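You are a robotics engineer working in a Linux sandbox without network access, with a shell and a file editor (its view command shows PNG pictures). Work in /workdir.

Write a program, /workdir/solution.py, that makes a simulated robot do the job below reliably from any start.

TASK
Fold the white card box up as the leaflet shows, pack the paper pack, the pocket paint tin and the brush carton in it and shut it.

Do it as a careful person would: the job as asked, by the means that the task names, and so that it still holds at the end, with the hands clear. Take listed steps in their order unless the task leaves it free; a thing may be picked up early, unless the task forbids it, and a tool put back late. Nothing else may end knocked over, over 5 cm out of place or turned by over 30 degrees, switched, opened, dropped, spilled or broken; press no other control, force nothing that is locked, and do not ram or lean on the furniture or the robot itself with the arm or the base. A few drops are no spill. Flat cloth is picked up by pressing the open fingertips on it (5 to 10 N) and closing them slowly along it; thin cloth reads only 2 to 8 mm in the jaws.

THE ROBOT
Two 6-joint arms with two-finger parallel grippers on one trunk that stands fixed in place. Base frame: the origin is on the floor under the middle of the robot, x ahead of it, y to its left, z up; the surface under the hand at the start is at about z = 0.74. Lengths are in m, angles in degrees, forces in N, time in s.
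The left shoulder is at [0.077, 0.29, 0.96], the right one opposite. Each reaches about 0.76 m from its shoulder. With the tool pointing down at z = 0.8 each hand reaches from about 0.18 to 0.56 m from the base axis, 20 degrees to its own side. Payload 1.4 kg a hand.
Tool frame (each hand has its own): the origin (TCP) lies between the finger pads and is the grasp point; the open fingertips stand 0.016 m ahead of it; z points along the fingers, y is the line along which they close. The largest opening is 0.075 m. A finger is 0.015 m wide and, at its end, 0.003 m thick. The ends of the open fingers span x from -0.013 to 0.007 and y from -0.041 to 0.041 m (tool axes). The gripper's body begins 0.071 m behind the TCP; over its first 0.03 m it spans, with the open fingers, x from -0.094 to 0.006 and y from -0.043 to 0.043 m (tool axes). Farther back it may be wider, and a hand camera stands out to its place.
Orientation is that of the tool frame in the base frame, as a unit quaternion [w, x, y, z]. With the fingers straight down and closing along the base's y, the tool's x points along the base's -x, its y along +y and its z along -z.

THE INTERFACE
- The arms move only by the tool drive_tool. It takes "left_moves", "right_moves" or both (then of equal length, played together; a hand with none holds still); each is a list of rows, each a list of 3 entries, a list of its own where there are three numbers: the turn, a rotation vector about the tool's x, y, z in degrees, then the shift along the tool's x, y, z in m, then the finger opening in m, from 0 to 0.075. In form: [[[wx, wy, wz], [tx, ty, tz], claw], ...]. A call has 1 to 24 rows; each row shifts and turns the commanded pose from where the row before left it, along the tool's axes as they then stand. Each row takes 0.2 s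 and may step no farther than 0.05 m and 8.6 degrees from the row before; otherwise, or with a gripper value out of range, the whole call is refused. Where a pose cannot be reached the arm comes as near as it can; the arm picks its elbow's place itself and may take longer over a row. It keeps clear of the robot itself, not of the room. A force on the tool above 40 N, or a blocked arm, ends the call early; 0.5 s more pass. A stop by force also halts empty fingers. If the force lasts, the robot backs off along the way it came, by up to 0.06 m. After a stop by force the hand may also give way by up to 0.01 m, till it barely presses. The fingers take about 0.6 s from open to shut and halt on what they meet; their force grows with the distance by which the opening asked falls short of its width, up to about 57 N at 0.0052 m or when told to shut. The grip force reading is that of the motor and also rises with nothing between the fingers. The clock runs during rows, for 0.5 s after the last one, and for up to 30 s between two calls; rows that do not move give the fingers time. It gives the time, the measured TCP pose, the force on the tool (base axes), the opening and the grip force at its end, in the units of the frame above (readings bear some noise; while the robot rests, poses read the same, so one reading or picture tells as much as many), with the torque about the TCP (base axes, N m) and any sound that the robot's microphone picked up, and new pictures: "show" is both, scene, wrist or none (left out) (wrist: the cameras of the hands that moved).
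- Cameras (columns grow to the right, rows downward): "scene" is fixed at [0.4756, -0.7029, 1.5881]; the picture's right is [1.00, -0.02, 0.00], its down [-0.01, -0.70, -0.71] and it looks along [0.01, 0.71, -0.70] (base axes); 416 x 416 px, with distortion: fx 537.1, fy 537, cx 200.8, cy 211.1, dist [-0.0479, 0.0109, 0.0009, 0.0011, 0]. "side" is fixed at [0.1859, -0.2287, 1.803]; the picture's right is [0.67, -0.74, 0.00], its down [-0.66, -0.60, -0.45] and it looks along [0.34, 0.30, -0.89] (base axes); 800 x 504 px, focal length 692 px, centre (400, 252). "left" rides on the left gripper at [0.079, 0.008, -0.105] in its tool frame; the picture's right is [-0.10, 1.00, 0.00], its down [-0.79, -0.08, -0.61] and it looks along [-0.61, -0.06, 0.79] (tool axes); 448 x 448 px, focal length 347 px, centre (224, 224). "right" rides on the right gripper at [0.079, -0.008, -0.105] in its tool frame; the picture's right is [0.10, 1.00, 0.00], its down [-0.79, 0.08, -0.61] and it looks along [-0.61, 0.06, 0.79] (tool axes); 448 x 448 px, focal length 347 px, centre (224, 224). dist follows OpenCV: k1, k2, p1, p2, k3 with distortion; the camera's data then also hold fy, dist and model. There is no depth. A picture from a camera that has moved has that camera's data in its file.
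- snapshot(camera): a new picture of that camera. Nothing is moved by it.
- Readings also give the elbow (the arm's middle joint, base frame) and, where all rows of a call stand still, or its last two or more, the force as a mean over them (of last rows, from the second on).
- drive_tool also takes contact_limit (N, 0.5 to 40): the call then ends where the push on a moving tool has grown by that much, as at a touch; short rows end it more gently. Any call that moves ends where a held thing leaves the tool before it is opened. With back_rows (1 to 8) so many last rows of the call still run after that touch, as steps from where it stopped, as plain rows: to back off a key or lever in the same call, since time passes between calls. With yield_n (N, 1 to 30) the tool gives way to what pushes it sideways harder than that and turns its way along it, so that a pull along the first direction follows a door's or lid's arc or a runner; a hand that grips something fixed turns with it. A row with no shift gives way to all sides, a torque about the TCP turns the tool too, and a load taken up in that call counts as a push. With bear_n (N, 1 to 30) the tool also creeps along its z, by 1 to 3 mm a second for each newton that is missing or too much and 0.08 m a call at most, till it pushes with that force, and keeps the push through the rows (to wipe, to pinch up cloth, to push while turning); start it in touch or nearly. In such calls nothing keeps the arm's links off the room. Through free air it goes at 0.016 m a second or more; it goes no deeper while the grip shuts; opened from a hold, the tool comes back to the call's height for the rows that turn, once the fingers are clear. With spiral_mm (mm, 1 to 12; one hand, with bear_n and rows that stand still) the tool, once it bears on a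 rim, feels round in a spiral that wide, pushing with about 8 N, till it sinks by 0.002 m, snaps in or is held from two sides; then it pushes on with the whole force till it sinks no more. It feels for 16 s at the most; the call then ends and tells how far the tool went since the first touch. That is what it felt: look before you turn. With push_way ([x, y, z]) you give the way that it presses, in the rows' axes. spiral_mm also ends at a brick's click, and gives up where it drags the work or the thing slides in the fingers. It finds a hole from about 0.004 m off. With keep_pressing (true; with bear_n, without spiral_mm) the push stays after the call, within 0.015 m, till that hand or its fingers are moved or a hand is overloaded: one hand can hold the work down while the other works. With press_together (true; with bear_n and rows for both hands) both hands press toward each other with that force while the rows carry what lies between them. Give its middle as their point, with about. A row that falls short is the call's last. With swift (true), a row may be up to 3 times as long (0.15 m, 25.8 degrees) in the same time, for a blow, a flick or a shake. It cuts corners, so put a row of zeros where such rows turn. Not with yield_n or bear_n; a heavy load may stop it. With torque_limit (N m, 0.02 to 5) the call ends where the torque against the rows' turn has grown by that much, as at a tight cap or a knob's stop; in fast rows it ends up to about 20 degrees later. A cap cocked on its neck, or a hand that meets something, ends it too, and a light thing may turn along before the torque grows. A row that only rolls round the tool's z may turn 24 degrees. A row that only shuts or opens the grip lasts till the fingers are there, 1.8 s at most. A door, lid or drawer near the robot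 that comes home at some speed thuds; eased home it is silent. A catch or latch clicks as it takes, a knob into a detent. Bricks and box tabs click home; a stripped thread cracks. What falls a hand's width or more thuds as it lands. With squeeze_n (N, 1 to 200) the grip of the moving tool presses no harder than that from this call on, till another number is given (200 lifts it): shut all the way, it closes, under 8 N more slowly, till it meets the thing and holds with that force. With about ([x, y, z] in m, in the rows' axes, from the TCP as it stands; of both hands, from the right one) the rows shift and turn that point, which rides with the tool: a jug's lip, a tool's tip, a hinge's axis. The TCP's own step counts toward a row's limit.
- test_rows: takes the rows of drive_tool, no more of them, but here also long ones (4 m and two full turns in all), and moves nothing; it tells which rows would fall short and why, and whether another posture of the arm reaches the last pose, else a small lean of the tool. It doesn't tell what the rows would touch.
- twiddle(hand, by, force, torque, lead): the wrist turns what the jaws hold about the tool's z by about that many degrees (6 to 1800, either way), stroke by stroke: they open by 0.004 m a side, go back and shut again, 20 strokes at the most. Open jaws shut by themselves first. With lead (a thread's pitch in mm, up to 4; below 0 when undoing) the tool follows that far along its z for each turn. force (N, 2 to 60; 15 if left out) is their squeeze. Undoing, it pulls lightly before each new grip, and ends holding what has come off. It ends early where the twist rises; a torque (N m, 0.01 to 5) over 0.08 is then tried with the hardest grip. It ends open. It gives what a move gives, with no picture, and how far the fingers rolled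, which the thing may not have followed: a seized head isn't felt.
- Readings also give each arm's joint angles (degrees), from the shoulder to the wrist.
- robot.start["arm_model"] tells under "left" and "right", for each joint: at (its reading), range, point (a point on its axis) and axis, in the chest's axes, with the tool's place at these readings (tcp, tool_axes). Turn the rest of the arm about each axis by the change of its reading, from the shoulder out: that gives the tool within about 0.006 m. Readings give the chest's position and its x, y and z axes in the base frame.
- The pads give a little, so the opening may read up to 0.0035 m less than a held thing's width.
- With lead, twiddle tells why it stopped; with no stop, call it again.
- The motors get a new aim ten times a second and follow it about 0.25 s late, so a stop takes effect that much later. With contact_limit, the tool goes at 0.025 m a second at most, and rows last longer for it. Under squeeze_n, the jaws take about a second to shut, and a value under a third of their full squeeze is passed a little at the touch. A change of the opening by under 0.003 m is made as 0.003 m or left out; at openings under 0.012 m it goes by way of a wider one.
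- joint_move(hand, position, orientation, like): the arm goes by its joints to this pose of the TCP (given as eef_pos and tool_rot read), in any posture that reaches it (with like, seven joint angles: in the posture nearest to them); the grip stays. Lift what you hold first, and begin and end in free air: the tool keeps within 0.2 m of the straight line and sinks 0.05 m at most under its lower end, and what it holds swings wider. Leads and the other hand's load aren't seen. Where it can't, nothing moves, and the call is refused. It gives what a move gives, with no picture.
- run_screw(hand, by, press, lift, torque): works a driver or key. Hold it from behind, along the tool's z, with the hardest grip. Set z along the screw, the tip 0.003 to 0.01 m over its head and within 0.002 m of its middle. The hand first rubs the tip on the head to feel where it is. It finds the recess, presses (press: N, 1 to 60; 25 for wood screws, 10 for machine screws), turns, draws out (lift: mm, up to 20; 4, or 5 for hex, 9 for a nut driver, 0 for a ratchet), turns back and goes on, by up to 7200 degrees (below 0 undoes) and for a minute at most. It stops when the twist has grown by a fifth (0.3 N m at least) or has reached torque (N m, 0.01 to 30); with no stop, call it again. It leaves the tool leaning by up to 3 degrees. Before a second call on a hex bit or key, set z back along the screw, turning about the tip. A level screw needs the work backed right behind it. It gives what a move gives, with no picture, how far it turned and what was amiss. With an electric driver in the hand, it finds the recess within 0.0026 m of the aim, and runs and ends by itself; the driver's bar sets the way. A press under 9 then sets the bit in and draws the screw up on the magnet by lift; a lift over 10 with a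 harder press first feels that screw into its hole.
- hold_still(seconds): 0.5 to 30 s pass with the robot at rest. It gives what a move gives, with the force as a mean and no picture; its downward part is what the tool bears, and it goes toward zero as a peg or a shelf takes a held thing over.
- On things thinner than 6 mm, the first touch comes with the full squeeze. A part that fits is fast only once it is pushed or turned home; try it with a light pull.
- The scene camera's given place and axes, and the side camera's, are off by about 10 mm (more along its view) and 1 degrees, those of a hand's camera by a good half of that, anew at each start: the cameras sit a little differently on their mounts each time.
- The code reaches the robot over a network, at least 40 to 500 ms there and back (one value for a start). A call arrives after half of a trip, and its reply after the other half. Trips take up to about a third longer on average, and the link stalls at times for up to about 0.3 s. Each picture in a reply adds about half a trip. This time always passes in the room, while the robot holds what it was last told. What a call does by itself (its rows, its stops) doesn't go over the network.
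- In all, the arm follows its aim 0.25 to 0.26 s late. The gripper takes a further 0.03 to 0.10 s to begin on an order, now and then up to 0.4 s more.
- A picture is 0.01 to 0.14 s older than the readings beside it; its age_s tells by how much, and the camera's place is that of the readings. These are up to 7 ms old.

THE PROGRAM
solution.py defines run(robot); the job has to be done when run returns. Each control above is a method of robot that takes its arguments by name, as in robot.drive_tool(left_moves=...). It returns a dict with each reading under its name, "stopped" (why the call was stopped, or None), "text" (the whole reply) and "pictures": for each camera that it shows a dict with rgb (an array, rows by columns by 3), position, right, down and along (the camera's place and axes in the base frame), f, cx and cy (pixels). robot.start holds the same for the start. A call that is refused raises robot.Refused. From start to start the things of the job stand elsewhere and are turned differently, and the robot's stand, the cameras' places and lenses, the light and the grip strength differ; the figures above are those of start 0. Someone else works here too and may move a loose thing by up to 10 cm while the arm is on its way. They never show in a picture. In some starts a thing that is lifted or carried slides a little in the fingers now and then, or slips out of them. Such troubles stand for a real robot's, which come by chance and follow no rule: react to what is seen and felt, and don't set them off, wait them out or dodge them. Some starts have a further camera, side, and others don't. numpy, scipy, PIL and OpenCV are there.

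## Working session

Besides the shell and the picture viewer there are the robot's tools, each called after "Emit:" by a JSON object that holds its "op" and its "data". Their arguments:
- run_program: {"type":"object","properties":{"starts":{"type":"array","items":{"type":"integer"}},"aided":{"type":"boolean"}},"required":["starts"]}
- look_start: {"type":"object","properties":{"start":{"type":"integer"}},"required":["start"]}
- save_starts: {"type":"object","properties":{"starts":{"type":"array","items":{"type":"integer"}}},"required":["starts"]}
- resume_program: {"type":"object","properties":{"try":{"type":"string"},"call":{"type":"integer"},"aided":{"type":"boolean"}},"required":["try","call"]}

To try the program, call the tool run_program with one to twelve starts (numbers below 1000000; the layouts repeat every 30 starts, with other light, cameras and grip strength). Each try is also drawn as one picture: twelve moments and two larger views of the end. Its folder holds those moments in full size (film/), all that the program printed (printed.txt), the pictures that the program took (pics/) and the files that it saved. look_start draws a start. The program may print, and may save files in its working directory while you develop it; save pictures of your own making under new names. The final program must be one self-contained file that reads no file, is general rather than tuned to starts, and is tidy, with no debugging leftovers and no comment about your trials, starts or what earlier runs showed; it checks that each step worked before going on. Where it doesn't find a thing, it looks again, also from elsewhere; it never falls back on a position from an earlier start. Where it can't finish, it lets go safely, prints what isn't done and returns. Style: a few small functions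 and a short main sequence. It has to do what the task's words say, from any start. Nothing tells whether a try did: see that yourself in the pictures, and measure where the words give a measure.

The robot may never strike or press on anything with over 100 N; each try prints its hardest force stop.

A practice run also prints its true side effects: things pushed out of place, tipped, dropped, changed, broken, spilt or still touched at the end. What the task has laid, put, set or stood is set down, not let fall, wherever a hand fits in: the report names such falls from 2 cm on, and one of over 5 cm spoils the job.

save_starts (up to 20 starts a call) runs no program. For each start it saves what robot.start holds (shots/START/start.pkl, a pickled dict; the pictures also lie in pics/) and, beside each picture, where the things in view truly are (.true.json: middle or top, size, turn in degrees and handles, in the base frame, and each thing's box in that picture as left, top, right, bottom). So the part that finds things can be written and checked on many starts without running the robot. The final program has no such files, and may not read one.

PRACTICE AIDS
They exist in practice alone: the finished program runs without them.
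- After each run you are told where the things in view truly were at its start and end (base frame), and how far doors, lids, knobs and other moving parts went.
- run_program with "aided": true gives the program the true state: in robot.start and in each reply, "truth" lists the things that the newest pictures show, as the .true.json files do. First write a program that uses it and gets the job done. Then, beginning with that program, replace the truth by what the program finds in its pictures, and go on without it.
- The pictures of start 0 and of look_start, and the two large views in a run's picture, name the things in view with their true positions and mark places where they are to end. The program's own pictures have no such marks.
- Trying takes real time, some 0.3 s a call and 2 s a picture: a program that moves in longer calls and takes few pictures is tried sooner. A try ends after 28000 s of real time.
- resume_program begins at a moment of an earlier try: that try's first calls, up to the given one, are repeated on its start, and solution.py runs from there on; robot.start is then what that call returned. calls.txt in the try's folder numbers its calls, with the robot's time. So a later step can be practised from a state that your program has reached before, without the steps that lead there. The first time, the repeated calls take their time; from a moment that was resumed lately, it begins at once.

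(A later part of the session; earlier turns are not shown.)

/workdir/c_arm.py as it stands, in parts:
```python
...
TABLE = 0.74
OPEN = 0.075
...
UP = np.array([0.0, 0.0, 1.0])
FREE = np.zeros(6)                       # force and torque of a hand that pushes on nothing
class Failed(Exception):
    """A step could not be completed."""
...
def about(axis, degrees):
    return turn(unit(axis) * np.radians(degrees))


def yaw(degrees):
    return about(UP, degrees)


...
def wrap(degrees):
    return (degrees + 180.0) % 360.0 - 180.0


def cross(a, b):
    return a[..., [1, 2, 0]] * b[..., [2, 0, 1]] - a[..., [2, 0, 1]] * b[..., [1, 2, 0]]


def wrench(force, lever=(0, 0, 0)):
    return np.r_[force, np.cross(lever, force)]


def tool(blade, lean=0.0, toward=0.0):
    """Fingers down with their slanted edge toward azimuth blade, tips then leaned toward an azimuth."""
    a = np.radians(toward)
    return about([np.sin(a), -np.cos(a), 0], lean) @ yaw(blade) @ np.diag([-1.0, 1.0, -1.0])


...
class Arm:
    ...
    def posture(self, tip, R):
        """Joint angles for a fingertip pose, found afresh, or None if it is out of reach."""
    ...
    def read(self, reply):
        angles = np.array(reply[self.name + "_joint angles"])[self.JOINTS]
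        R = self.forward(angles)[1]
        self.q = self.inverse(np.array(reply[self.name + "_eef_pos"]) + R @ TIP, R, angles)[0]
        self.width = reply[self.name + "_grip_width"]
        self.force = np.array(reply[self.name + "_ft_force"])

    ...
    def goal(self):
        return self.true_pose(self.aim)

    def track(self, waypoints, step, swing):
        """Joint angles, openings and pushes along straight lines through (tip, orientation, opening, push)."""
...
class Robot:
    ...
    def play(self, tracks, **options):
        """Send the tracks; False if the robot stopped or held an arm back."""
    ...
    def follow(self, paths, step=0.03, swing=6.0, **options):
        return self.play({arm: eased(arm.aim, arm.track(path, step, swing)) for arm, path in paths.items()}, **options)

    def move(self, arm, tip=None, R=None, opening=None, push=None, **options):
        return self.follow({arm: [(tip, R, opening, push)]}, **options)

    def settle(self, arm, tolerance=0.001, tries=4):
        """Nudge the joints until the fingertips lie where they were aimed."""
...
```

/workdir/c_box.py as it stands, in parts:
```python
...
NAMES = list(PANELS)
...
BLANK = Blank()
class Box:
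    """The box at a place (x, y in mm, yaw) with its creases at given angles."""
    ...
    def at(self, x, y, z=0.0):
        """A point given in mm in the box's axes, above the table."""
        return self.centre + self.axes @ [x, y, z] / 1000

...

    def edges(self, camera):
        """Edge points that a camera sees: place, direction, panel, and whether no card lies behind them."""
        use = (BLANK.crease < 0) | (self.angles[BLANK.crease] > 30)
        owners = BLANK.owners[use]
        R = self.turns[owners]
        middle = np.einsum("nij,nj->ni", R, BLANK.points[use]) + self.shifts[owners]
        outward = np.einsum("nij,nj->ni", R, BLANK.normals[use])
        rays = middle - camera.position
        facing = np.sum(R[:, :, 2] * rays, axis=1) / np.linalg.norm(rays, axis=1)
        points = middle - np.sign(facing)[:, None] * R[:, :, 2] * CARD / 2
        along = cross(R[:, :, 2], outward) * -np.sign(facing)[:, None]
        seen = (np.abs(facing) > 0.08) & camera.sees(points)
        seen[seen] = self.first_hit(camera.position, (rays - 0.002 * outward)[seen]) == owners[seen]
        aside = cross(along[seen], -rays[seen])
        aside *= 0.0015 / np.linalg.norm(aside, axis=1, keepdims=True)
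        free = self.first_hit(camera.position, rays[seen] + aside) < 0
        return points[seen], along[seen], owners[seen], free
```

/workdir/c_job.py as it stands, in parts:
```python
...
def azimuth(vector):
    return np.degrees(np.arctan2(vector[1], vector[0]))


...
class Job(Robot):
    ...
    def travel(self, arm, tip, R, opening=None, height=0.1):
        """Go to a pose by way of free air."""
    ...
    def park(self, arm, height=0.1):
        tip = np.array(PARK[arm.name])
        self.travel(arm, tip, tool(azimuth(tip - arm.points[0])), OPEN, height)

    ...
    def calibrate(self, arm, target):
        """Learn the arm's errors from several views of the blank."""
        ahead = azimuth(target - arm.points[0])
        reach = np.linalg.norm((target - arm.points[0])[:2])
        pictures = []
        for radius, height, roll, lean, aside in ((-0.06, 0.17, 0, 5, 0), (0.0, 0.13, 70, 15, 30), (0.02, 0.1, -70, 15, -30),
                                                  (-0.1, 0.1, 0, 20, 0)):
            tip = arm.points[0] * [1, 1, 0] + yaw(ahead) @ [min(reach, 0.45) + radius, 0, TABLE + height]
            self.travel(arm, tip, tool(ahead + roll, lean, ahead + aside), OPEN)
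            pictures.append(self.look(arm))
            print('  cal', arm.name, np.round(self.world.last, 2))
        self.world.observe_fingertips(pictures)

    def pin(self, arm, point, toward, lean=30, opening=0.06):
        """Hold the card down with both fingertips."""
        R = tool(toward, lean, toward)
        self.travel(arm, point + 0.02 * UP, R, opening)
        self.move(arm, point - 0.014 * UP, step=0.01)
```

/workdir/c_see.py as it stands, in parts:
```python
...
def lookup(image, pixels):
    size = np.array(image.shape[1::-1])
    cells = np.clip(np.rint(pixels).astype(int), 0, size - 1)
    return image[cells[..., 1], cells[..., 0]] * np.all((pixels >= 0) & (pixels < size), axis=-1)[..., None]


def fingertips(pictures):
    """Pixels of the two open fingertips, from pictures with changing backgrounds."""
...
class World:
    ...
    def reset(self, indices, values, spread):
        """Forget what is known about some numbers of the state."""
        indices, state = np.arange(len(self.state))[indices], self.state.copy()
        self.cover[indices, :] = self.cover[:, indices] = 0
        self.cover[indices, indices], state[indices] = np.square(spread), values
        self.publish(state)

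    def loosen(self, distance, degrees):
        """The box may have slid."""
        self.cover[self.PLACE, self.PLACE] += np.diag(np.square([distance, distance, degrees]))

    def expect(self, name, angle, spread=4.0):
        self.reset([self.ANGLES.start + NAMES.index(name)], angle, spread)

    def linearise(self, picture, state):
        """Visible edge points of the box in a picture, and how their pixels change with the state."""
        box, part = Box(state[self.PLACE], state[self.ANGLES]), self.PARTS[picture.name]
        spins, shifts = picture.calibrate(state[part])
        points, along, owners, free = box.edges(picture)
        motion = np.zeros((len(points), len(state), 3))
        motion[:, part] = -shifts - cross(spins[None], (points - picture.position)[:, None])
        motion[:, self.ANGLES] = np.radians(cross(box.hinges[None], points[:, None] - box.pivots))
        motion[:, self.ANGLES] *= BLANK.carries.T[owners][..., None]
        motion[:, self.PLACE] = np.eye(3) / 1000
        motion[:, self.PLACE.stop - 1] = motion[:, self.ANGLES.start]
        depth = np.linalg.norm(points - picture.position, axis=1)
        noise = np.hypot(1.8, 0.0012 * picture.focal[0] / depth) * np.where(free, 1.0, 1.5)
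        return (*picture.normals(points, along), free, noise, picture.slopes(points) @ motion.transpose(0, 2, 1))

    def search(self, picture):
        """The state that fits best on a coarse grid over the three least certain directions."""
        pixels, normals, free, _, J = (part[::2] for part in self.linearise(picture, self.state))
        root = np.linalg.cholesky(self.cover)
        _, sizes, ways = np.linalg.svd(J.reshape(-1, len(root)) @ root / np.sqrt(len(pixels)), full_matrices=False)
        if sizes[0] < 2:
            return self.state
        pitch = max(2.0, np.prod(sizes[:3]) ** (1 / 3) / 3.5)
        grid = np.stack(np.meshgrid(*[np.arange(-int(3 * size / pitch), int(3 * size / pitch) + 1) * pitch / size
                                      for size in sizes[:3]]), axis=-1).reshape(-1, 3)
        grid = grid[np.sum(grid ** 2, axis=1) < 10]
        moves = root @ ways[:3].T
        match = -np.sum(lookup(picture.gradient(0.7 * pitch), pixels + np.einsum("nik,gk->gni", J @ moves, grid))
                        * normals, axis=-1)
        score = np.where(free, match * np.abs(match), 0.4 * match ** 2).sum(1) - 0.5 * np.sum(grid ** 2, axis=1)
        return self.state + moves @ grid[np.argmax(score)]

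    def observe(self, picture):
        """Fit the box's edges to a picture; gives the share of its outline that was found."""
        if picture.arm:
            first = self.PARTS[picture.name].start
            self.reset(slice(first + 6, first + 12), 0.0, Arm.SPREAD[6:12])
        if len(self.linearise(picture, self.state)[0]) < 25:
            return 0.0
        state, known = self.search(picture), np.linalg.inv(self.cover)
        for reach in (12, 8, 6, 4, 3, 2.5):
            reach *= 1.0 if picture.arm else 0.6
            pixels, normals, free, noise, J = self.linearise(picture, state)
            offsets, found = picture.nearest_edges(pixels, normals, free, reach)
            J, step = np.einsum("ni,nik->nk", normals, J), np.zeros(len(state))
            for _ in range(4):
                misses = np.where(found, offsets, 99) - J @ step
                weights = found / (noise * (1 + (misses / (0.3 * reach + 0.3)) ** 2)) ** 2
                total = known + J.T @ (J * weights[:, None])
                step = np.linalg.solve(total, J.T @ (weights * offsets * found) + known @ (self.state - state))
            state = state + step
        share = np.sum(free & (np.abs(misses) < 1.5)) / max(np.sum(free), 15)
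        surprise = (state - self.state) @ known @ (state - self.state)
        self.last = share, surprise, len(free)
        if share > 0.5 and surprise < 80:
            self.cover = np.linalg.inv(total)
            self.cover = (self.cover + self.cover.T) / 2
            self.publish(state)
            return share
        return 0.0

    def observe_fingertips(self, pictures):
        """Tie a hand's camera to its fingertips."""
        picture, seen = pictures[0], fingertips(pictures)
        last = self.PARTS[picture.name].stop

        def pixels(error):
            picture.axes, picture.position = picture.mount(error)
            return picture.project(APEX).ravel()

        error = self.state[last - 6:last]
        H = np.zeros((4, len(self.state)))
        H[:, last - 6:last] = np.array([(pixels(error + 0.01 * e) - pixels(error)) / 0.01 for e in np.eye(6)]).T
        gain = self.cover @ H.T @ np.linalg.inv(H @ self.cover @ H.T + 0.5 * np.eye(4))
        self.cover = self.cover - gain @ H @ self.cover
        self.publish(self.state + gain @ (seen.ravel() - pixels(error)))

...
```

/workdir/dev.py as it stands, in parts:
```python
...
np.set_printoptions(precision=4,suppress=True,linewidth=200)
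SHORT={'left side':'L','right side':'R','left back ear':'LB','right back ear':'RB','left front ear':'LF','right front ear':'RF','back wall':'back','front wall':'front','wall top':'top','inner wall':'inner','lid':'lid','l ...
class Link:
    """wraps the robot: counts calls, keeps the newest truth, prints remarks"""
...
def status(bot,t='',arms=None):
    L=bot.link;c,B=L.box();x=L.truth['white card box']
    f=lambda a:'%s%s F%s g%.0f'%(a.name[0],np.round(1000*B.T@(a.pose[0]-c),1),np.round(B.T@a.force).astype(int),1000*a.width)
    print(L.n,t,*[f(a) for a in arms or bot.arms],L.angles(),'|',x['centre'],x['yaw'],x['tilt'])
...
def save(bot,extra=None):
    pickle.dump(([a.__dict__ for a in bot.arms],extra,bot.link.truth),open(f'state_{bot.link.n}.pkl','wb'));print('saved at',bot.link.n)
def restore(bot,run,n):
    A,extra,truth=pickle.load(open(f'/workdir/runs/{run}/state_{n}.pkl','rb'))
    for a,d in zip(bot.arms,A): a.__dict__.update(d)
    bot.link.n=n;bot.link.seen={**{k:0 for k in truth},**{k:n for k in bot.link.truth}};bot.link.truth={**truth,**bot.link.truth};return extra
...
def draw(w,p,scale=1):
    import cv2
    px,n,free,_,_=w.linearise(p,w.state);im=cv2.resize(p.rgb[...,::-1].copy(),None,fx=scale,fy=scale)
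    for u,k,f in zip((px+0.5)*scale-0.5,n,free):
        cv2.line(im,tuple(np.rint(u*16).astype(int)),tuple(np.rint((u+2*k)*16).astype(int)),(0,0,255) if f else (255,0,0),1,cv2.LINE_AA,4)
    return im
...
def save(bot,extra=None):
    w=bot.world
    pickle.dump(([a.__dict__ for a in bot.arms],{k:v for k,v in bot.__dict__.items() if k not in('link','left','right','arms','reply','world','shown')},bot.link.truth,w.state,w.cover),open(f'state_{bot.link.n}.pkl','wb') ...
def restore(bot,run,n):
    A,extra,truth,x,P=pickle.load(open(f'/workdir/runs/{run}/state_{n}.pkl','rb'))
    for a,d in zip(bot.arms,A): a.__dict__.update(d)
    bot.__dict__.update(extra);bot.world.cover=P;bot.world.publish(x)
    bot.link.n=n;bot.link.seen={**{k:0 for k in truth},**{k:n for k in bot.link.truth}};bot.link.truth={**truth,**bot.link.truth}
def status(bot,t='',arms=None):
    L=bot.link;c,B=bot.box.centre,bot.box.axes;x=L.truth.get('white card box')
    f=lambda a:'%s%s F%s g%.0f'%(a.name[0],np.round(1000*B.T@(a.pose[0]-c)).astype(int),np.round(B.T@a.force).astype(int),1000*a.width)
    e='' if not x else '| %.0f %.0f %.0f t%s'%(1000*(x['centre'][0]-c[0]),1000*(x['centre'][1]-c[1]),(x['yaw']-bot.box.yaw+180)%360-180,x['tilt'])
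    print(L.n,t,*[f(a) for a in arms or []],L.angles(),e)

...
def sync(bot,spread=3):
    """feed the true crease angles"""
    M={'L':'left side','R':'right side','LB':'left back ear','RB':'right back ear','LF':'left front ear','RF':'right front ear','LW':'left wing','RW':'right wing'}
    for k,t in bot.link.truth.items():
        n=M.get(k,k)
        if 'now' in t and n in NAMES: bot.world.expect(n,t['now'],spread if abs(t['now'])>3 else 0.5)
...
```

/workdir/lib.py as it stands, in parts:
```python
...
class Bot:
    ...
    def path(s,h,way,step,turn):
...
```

```bash
cd /workdir && python - <<'E'
s=open('c_see.py').read()
s=s.replace('''    def linearise(self, picture, state):''','''    def linearise(self, picture, state, unsure=()):''')
s=s.replace('''        points, along, owners, free = box.edges(picture)
        motion''','''        points, along, owners, free = box.edges(picture, unsure)
        motion''')
s=s.replace('''    def search(self, picture):''','''    def search(self, picture, unsure):''').replace("for part in self.linearise(picture, self.state))","for part in self.linearise(picture, self.state, unsure))")
s=s.replace("def observe(self, picture):","def observe(self, picture, unsure=()):").replace("if len(self.linearise(picture, self.state)[0]) < 25:","if len(self.linearise(picture, self.state, unsure)[0]) < 25:").replace("self.search(picture), np","self.search(picture, unsure), np").replace("J = self.linearise(picture, state)\n","J = self.linearise(picture, state, unsure)\n")
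s=s.replace('''    def observe_fingertips(''','''    def match(self, pictures, choices):
        """How well the pictures agree with each choice of crease angles."""
        scores = np.zeros(len(choices))
        for picture in pictures:
            picture.calibrate(self.state[self.PARTS[picture.name]])
            gradient = picture.gradient(2.2 if picture.arm else 1.2)
            for k, choice in enumerate(choices):
                box = Box(self.state[self.PLACE], [choice.get(name, self.box[name]) for name in NAMES])
                points, along, _, free = box.edges(picture)
                if len(points):
                    pixels, normals = picture.normals(points, along)
                    fit = -np.sum(lookup(gradient, pixels) * normals, axis=1)
                    scores[k] += np.where(free, np.maximum(fit, 0) ** 2 - 0.4, 0.6 * (fit ** 2 - 0.12)).sum()
        return scores

    def scan(self, pictures, names, angles):
        """Find the angle of a crease, or of creases that bend alike."""
        scores = self.match(pictures, [dict.fromkeys(names, angle) for angle in angles])
        self.scores = scores
        for name in names:
            self.expect(name, angles[np.argmax(scores)], 3.0 / len(names))

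    def observe_fingertips(''')
open('c_see.py','w').write(s)
s=open('c_box.py').read()
s=s.replace("def edges(self, camera):","def edges(self, camera, unsure=()):").replace('''        owners = BLANK.owners[use]
''','''        use &= ~BLANK.carries[[NAMES.index(name) for name in unsure]].any(0)[BLANK.owners]
        owners = BLANK.owners[use]
''')
open('c_box.py','w').write(s)
s=open('c_job.py').read()
s=s[:s.index('    def pin(')]
s=s.replace("            print('  cal', arm.name, np.round(self.world.last, 2))\n","")
s+='''    def survey(self, arm, names=(), angles=range(0, 112, 3), slid=(5, 1.5)):
        """Find the box again after it was handled, and the angle that some creases have kept."""
        world = self.world
        world.loosen(*slid)
        pictures = [self.picture(name) for name in (arm.name, *self.fixed[:1])]
        shares = [world.observe(picture, names) for picture in pictures]
        if names:
            world.scan(pictures, names, angles)
            shares += [world.observe(picture) for picture in pictures]
        check(self, pictures, names, shares)

    def pin(self, arm, point, R, opening=OPEN, press=22):
        """Hold the card down with both fingertips."""
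        self.travel(arm, point + 0.015 * UP, R, opening)
        self.settle(arm, 0.002)
        self.follow({arm: [(point - 0.003 * UP,), (point, R, None, wrench(-press * UP))]}, step=0.008)

    def unpin(self, arm):
        self.follow({arm: [(None, None, None, FREE), (arm.goal[0] + 0.03 * UP,)]})
from dev import check
'''
open('c_job.py','w').write(s)
open('dev.py','a').write('''
KEY={'left side':'L','right side':'R','left back ear':'LB','right back ear':'RB','left front ear':'LF','right front ear':'RF','left wing':'LW','right wing':'RW'}
def true_angle(bot,n): return bot.link.truth.get(KEY.get(n,n),{}).get('now',np.nan)
def check(bot,pictures,names,shares):
    import cv2
    w=bot.world
    if not bot.link.truth: 
        print(bot.link.n,'see',*['%s %.0f'%(KEY.get(n,n),bot.box[n]) for n in names],np.round(shares,1));
    else:
        print(bot.link.n,'see',*['%s %.0f/%.0f'%(KEY.get(n,n),bot.box[n],true_angle(bot,n)) for n in names],np.round(shares,1))
    for p in pictures: cv2.imwrite('see_%03d_%s.jpg'%(bot.link.n,p.name),draw(w,p))
    pickle.dump((pictures,w.state,w.cover,names,[true_angle(bot,n) for n in NAMES]),open('see_%03d.pkl'%bot.link.n,'wb'))
    if FIX:
        for n in names:
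            if abs(bot.box[n]-true_angle(bot,n))>6: w.expect(n,true_angle(bot,n),2)
FIX=True
''')
E
cat > c_fold.py <<'E'
from c_job import *
from dev import status, lean as leaned

# ---------------------------------------------------------------- folding

# Panels that are raised from the table: width, and where along the crease the hand may work (mm).
FLAT = {"left side": (49.7, (30, 50, 0, -30)), "right side": (49.7, (30, 50, 0, -30)),
        "left wing": (40.7, (15,)), "right wing": (40.7, (15,)), "flap": (41.4, (0, -35)), "inner": (50.1, (0,))}


class Crease:
    """A panel whose crease lies on the table, seen in a cut across the crease."""

    def __init__(self, box, name, along=0.0, blade=1, tilt=0.0):
        k = NAMES.index(name)
        self.name, self.hold = name, (along, blade, tilt)
        self.creases = ("top", "inner") if name == "inner" else (name,)
        self.axis = box.hinges[k]
        self.out = cross(UP, self.axis)
        way = box.axes[:, 1] if abs(self.axis @ box.axes[:, 1]) > 0.5 else box.axes[:, 0]
        self.origin = np.mean([box.pivots[NAMES.index(n)] for n in self.creases], axis=0) + along / 1000 * way
        self.width, self.angle = FLAT.get(name, (50.1,))[0], sum(box[n] for n in self.creases)
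        self.upright = tool(azimuth(blade * self.axis), tilt, azimuth(blade * self.axis))

    def point(self, out, up):
        """A point out from the crease and up from the table, in mm."""
        return np.r_[self.origin[:2], TABLE] + (out * self.out + up * UP) / 1000

    def arc(self, angle, radius, behind=0.0):
        """A point on the panel folded to an angle, or behind it."""
        return self.origin + about(self.axis, angle) @ (radius * self.out - behind * UP) / 1000

    def hand(self, lean):
        """Jaws across the crease, turned about it the way that the panel folds."""
        return about(self.axis, lean) @ self.upright


def reach_crease(bot, arm, name, leans):
    """A place along the crease and a turn of the hand at which it can lean as far as possible."""
    for most in leans:
        for tilt in (0, 12, -12, 24, -24, 36):
            for along in FLAT[name][1]:
                for blade in (1, -1):
                    crease = Crease(bot.box, name, along, blade, tilt)
                    poses = [(crease.point(28, 0), -3), (crease.point(22, 75), 0), (crease.arc(90 + most, 25), most)]
                    if all(arm.posture(tip, crease.hand(lean)) is not None for tip, lean in poses):
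                        return crease, most
    raise Failed(f"the {name} is out of reach")


def prise(bot, arm, crease, most=38, press=24):
    """Lift a panel by its edge, with the inner fingertip holding the card down."""
    start = crease.angle if crease.angle > 5 else 0
    depth = max(crease.arc(start, crease.width, 1.4)[2] - TABLE - 0.0028, 0)

    def pose(angle, inset, spare=0.0):
        inner = crease.point(-inset, 2.8)
        span = crease.arc(angle, crease.width, 1.4) + spare / 1000 * crease.out - inner
        lean = np.degrees(np.arctan2(span[2], span @ crease.out) - np.arcsin(depth / np.linalg.norm(span)))
        half = about(crease.axis, lean) @ crease.out * np.sqrt(span @ span - depth ** 2) / 2
        raising = about(crease.axis, angle) @ UP * 4 * min((angle - start) / 15, 1)
        return (inner + half, crease.hand(lean), 2 * np.linalg.norm(half) - 0.001,
                wrench(-press * UP, -half * (1 if angle else 0.65)) + wrench(raising, span - half))

    inset = 69 - crease.width * np.cos(np.radians(start))
    tip, R, _, push = pose(start, inset, 6)
    bot.follow({arm: [(np.r_[tip[:2], arm.goal[0][2]], R, OPEN), (tip + 0.012 * UP,)]})
    bot.settle(arm)
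    bot.follow({arm: [(tip - 0.003 * UP,), (tip, R, OPEN, push)]}, step=0.006)
    bot.follow({arm: [pose(start, inset - 3)]}, squeeze_n=20)
    steps = [pose(start + most * share, inset - 3 - 10 * share) for share in np.linspace(0.2, 1, 5)]
    bot.play({arm: arm.track(steps, 0.05, 12)})
    status(bot, 'up %.0f gf%.0f' % (leaned(bot, arm, crease), bot.reply[arm.name + '_grip_force']), [arm])
    tip, R = steps[-1][:2]
    bot.follow({arm: [(tip, R, None, FREE), (tip + 0.01 * UP, R, OPEN), (crease.point(15, 70), crease.hand(0))]},
               squeeze_n=200)


def pinch(bot, arm, crease):
    """Close the jaws on a raised panel while they lift it; gives how far from the crease they hold it, or None."""
    R = crease.hand(0)
    depth = min(crease.arc(crease.angle, crease.width, 1.4)[2] - TABLE - 0.004, 0.03)

    def pose(angle, gap=None):
        slant = np.radians(angle)
        gap = depth / np.tan(slant) + 0.0028 / np.sin(slant) if gap is None else gap
        return crease.arc(angle, crease.width, 1.4) - depth * UP - crease.out * gap / 2, R, max(gap - 0.003, 0)

    tip = pose(crease.angle, OPEN - 0.018)[0]
    bot.follow({arm: [(np.r_[tip[:2], arm.goal[0][2]], R, OPEN), (tip,)]}, step=0.02)
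    bot.settle(arm)
    angles = np.degrees(np.arctan2(1, np.linspace(1 / np.tan(np.radians(crease.angle)), 0, 9)))
    bot.follow({arm: [pose(angle) for angle in angles]}, step=0.012)
    bot.follow({arm: [(None, None, 0.0)] * 2})
    status(bot, 'pinched %.0f gf%.0f' % (1000 * depth, bot.reply[arm.name + '_grip_force']), [arm])
    return crease.width - 1000 * depth if arm.width > 0.001 else None


def bend(bot, arm, crease, radius, start, end):
    """Turn a pinched panel about its crease."""
    angles = np.linspace(start, end, int(abs(end - start) / 6) + 2)[1:]
    push = np.r_[-2 * UP, 0.3 * crease.axis] if end > 90 else FREE
    bot.follow({arm: [(crease.arc(angle, radius), crease.hand(angle - 90), 0.0, push) for angle in angles]}, swing=8)


def let_go(bot, arm):
    tip = arm.goal[0]
    bot.follow({arm: [(tip, None, 0.03, FREE)] * 2 + [(tip, None, OPEN), (np.r_[tip[:2], TABLE + 0.085],)]})


def take_panel(bot, arm, name, leans=(33, 25)):
    """Raise a panel until the jaws hold it upright; gives its crease, the radius held and the most lean."""
    for _ in range(8):
        crease, most = reach_crease(bot, arm, name, leans)
        bot.travel(arm, crease.point(15, 70), crease.hand(0), OPEN, 0.075)
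        bot.survey(arm, crease.creases, np.arange(0, 112, 3) / len(crease.creases))
        crease = Crease(bot.box, name, *crease.hold)
        if crease.angle < 23:
            prise(bot, arm, crease, 55 if name == "inner" else 38)
        elif radius := pinch(bot, arm, crease):
            for part in crease.creases:
                bot.world.expect(part, 90 / len(crease.creases))
            return crease, radius, most
        else:
            let_go(bot, arm)
    raise Failed(f"the {name} does not come up")


def overfold(bot, arm, name, least, hold=6):
    """Fold a panel so far past upright that it stays at the least angle when it springs back."""
    for _ in range(3):
        crease, radius, most = take_panel(bot, arm, name, (55, 50, 45, 40, 36, 33, 25))
        bend(bot, arm, crease, radius, 90, 90 + most)
        bot.link.hold_still(seconds=hold)
        status(bot, 'bent %d %s' % (most, crease.hold), [arm])
        bend(bot, arm, crease, radius, 90 + most, 90)
        let_go(bot, arm)
        bot.survey(arm, crease.creases, np.arange(0, 112, 3) / len(crease.creases))
        if Crease(bot.box, name).angle > least:
            return
    raise Failed(f"the {name} does not stay up")


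def carry(bot, arm, place):
    """Slide the box that the hand holds to another place."""
    world, (tip, R), centre = bot.world, arm.goal, bot.box.centre
    start = world.state[world.PLACE].copy()
    change = np.r_[place[:2] - start[:2], wrap(place[2] - start[2])]
    shares = np.linspace(0, 1, 3 + int(abs(change[2]) / 10))[1:]
    bot.follow({arm: [(centre + np.r_[change[:2], 0] * share / 1000 + yaw(change[2] * share) @ (tip - centre),
                       yaw(change[2] * share) @ R) for share in shares]}, step=0.012, swing=4)
    world.reset(world.PLACE, start + change, [6, 6, 2])


def fold_ear(bot, arm, name, most=135):
    """Pinch an ear and turn it into the box."""
    across, along = 1 if "right" in name else -1, 1 if "back" in name else -1

    def pose(angle, flip, height=22):
        way = yaw(across * along * angle) @ bot.box.axes[:, 1] * along
        return bot.box.at(86.5 * across, 73.2 * along, height) + 0.035 * way, tool(azimuth(way) + flip)

    start = bot.box[name]
    flip = next((flip for flip in (0, 180) if all(arm.posture(*pose(angle, flip, height)) is not None
                 for angle in np.linspace(0, most, 7) for height in (22, 75))), None)
    if flip is None:
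        raise Failed(f"the {name} is out of reach")
    bot.travel(arm, *pose(start, flip, 75), 0.06, 0.075)
    bot.survey(arm)
    bot.move(arm, *pose(start, flip), step=0.02)
    bot.settle(arm, 0.002)
    bot.move(arm, opening=0.0)
    status(bot, 'ear', [arm])
    bot.follow({arm: [pose(angle, flip) for angle in np.linspace(start, most, 19)[1:]]}, swing=8)
    bot.link.hold_still(seconds=5)
    status(bot, 'turned', [arm])
    bot.follow({arm: [pose(angle, flip) for angle in np.linspace(most, 80, 8)[1:]]}, swing=8)
    bot.follow({arm: [(None, None, 0.04)] * 3 + [pose(80, flip, 75)]})
    bot.survey(arm, (name,))
E
cat > solution.py <<'E'
import sys; sys.path.insert(0,'/workdir')
from c_fold import *
from dev import *
def run(robot):
    bot=Job(Link(robot));L,R=bot.arms;w=bot.world
    restore(bot,'016_start18',18)
    take_panel(bot,L,'left side');carry(bot,L,np.array([380,200,0.]));let_go(bot,L)
    overfold(bot,L,'left side',65,3)
    overfold(bot,L,'right side',65,30)
    save(bot)
    bot.pin(R,bot.box.at(0,-158,2.8),bot.box.axes@tool(90,30,90))
    for n in('left front ear','right front ear','right back ear','left back ear'): fold_ear(bot,L,n)
    bot.unpin(R);bot.park(R)
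    save(bot)
    overfold(bot,L,'inner',60)
    save(bot)
E
```

```text
(no output)
```

Emit:
{"op": "resume_program", "data": {"try": "016_start18", "call": 18, "aided": true}}

```text
start 18: the program crashed; ended at 255 s after 167 calls; force stops 1, the hardest at 40 N; side effects: none; picture: runs/029_start18/film.png
truly, at the start (base frame, m): white card box middle [0.425, 0.082, 0.741], turned 0.0 degrees; paper pack middle [0.293, -0.107, 0.748], turned 147.0 degrees; white card box inside top [0.425, 0.083, 0.743], turned 0.0 degrees; pocket paint tin middle [0.311, -0.221, 0.749], turned -162.0 degrees; brush carton middle [0.585, -0.137, 0.748], turned -134.0 degrees; white card box left side middle [0.313, 0.081, 0.741], turned to 0.0 degrees (shut 90.0, open 0.0); white card box left back ear middle [0.313, 0.182, 0.741], turned to 0.0 degrees (shut 90.0, open 0.0); white card box left front ear middle [0.313, -0.021, 0.741], turned to -0.0 degrees (shut 90.0, open 0.0); white card box back wall middle [0.424, 0.183, 0.741], turned to -0.0 degrees (shut 90.0, open 0.0); white card box front wall middle [0.425, -0.02, 0.741], turned to -0.0 degrees (shut 90.0, open 0.0); white card box wall top middle [0.425, -0.049, 0.741], turned to -0.0 degrees (shut 90.0, open 0.0); white card box left lid wing middle [0.323, 0.283, 0.741], turned to 0.0 degrees (shut 90.0, open 0.0); white card box inner wall middle [0.425, -0.077, 0.741], turned to -0.0 degrees (shut 90.0, open 0.0); white card box lid middle [0.424, 0.28, 0.741], turned to 0.0 degrees (shut 90.0, open 0.0); white card box right side middle [0.536, 0.082, 0.741], turned to 0.0 degrees (shut 90.0, open 0.0); white card box right back ear middle [0.536, 0.183, 0.741], turned to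 0.0 degrees (shut 90.0, open 0.0)
truly, at the end (base frame, m): white card box middle [0.43, 0.186, 0.742], turned 3.0 degrees; paper pack middle [0.293, -0.107, 0.748], turned 147.0 degrees; white card box inside top [0.43, 0.187, 0.743], turned 3.0 degrees; pocket paint tin middle [0.311, -0.221, 0.749], turned -162.0 degrees; brush carton middle [0.585, -0.137, 0.748], turned -134.0 degrees; white card box right side middle [0.541, 0.192, 0.746], turned to 9.8 degrees (shut 90.0, open 0.0); white card box right back ear middle [0.536, 0.293, 0.746], turned to 0.7 degrees (shut 90.0, open 0.0); white card box back wall middle [0.425, 0.287, 0.742], turned to 0.0 degrees (shut 90.0, open 0.0); white card box right front ear middle [0.547, 0.089, 0.746], turned to 0.2 degrees (shut 90.0, open 0.0); white card box front wall middle [0.436, 0.084, 0.742], turned to 0.4 degrees (shut 90.0, open 0.0); white card box right lid wing middle [0.52, 0.392, 0.742], turned to 1.2 degrees (shut 90.0, open 0.0); white card box left side middle [0.338, 0.181, 0.766], turned to 77.1 degrees (shut 90.0, open 0.0); white card box wall top middle [0.437, 0.056, 0.742], turned to -0.0 degrees (shut 90.0, open 0.0); white card box left back ear middle [0.332, 0.282, 0.766], turned to -1.2 degrees (shut 90.0, open 0.0); white card box lid middle [0.419, 0.384, 0.742], turned to -0.0 degrees (shut 90.0, open 0.0); white card box inner wall middle [0.439, 0.028, 0.742], turned to -0.0 degrees (shut 90.0, open 0.0)
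truly, parts that move: white card box left side turns from 90 (shut) to 0 (open) degrees: 0 at the start, 0 to 135.7 on the way, 77.1 at the end; white card box left back ear turns from 90 (shut) to 0 (open) degrees: 0 at the start, -1.9 to 0 on the way, -1.2 at the end; white card box left front ear turns from 90 (shut) to 0 (open) degrees: -0 at the start, -2.6 to -0 on the way, -1.3 at the end; white card box back wall turns from 90 (shut) to 0 (open) degrees: -0 at the start, -0.3 to 0.8 on the way, 0 at the end; white card box front wall turns from 90 (shut) to 0 (open) degrees: -0 at the start, -0 to 1 on the way, 0.4 at the end; white card box wall top turns from 90 (shut) to 0 (open) degrees: -0 at the start, -0 to -0 on the way, -0 at the end; white card box left lid wing turns from 90 (shut) to 0 (open) degrees: 0 at the start, 0 to 0 on the way, 0 at the end; white card box inner wall turns from 90 (shut) to 0 (open) degrees: -0 at the start, -0 to -0 on the way, -0 at the end
22 see L 0/0 [1. 1. 1. 1.]
30 up 30 gf6 l(-98,32,15)F(-1,-1,-20)g60 L=43 | 8 -1 -0 t0
36 see L 16/16 [1. 1. 1. 1.]
43 up 31 gf7 l(-93,31,14)F(0,-1,-20)g56 L=58 | 11 -1 -1 t0
49 see L 28/26 [1. 1. 1. 1.]
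56 pinched 20 gf14 l(-81,31,32)F(-0,1,-2)g3 L=87 R=1 | 17 -2 -1 t0
63 see L 47/48 [0.  1.  0.8 1. ]
70 pinched 30 gf55 l(-88,33,16)F(-1,-1,-1)g2 L=87 R=1 | 14 2 -0 t2
    unreachable left [-6. 71. 74. 86. 72. 86.] 0.0143
72 bent 55 (30, 1, -24) l(-56,35,6)F(-4,-1,-2)g3 L=136 LB=-2 LF=-3 R=1 | 40 1 -1 t0
76 see L 77/78 [0.9 1.  0.9 1. ]
81 see R 1/1 [1. 1. 1. 1.]
89 up 26 gf7 l(86,26,12)F(2,1,-16)g65 L=78 LB=-1 LF=-1? R=45 RB=1 RW=1 | 14 -2 -0 t0
  STOP 90 stopped in row 2 (left hand): the force on the tool passed its limit at 40 N (the readings are from after the stop); the commanded pose is now the measured one
95 see R 18/18 [1. 1. 1. 1.]
103 up 28 gf0 l(80,27,9)F(-1,0,-15)g51 L=78 LB=-1 LF=-1? R=10 RB=1 RW=1 | 23 -5 2 t0
109 see R 12/10 [1. 1. 1. 1.]
116 up 28 gf0 l(77,27,8)F(0,1,-15)g51 L=78 LB=-1 LF=-1? R=9 RB=1 RW=1 | 24 -5 0 t0
122 see R 8/9 [1. 1. 1. 1.]
130 up 28 gf0 l(78,28,10)F(0,1,-15)g51 L=78 LB=-1 LF=-1? R=8 RB=1 RW=1 | 21 -5 1 t0
136 see R 6/8 [1. 1. 1. 1.]
144 up 30 gf6 l(83,31,13)F(-1,0,-15)g63 L=77 LB=-1 LF=-1? R=57 RB=1 RW=1 | 15 -2 -0 t0
150 see R 24/25 [1. 1. 1. 1.]
157 pinched 17 gf37 l(78,34,24)F(0,-1,5)g0 L=77 LB=-1 LF=-1? R=12 RB=1 RW=1 | 10 -1 -1 t0
162 see R 12/12 [1. 1. 1. 1.]
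170 up 28 gf0 l(80,29,10)F(-0,1,-14)g51 L=77 LB=-1 LF=-1? R=11 RB=1 RW=1 | 23 -3 -2 t0
176 see R 12/11 [1. 1. 1. 1.]
184 up 28 gf0 l(78,28,9)F(-0,1,-14)g51 L=77 LB=-1 LF=-1? R=10 RB=1 RW=1 | 19 -5 1 t0
Traceback (most recent call last):
  File "solution.py", line 9, in run
    overfold(bot,L,'right side',65,30)
    ~~~~~~~~^^^^^^^^^^^^^^^^^^^^^^^^^^
  File "/workdir/c_fold.py", line 132, in overfold
    crease, radius, most = take_panel(bot, arm, name, (55, 50, 45, 40, 36, 33, 25))
                           ~~~~~~~~~~^^^^^^^^^^^^^^^^^^^^^^^^^^^^^^^^^^^^^^^^^^^^^^
  File "/workdir/c_fold.py", line 126, in take_panel
    raise Failed(f"the {name} does not come up")
c_arm.Failed: the right side does not come up
```

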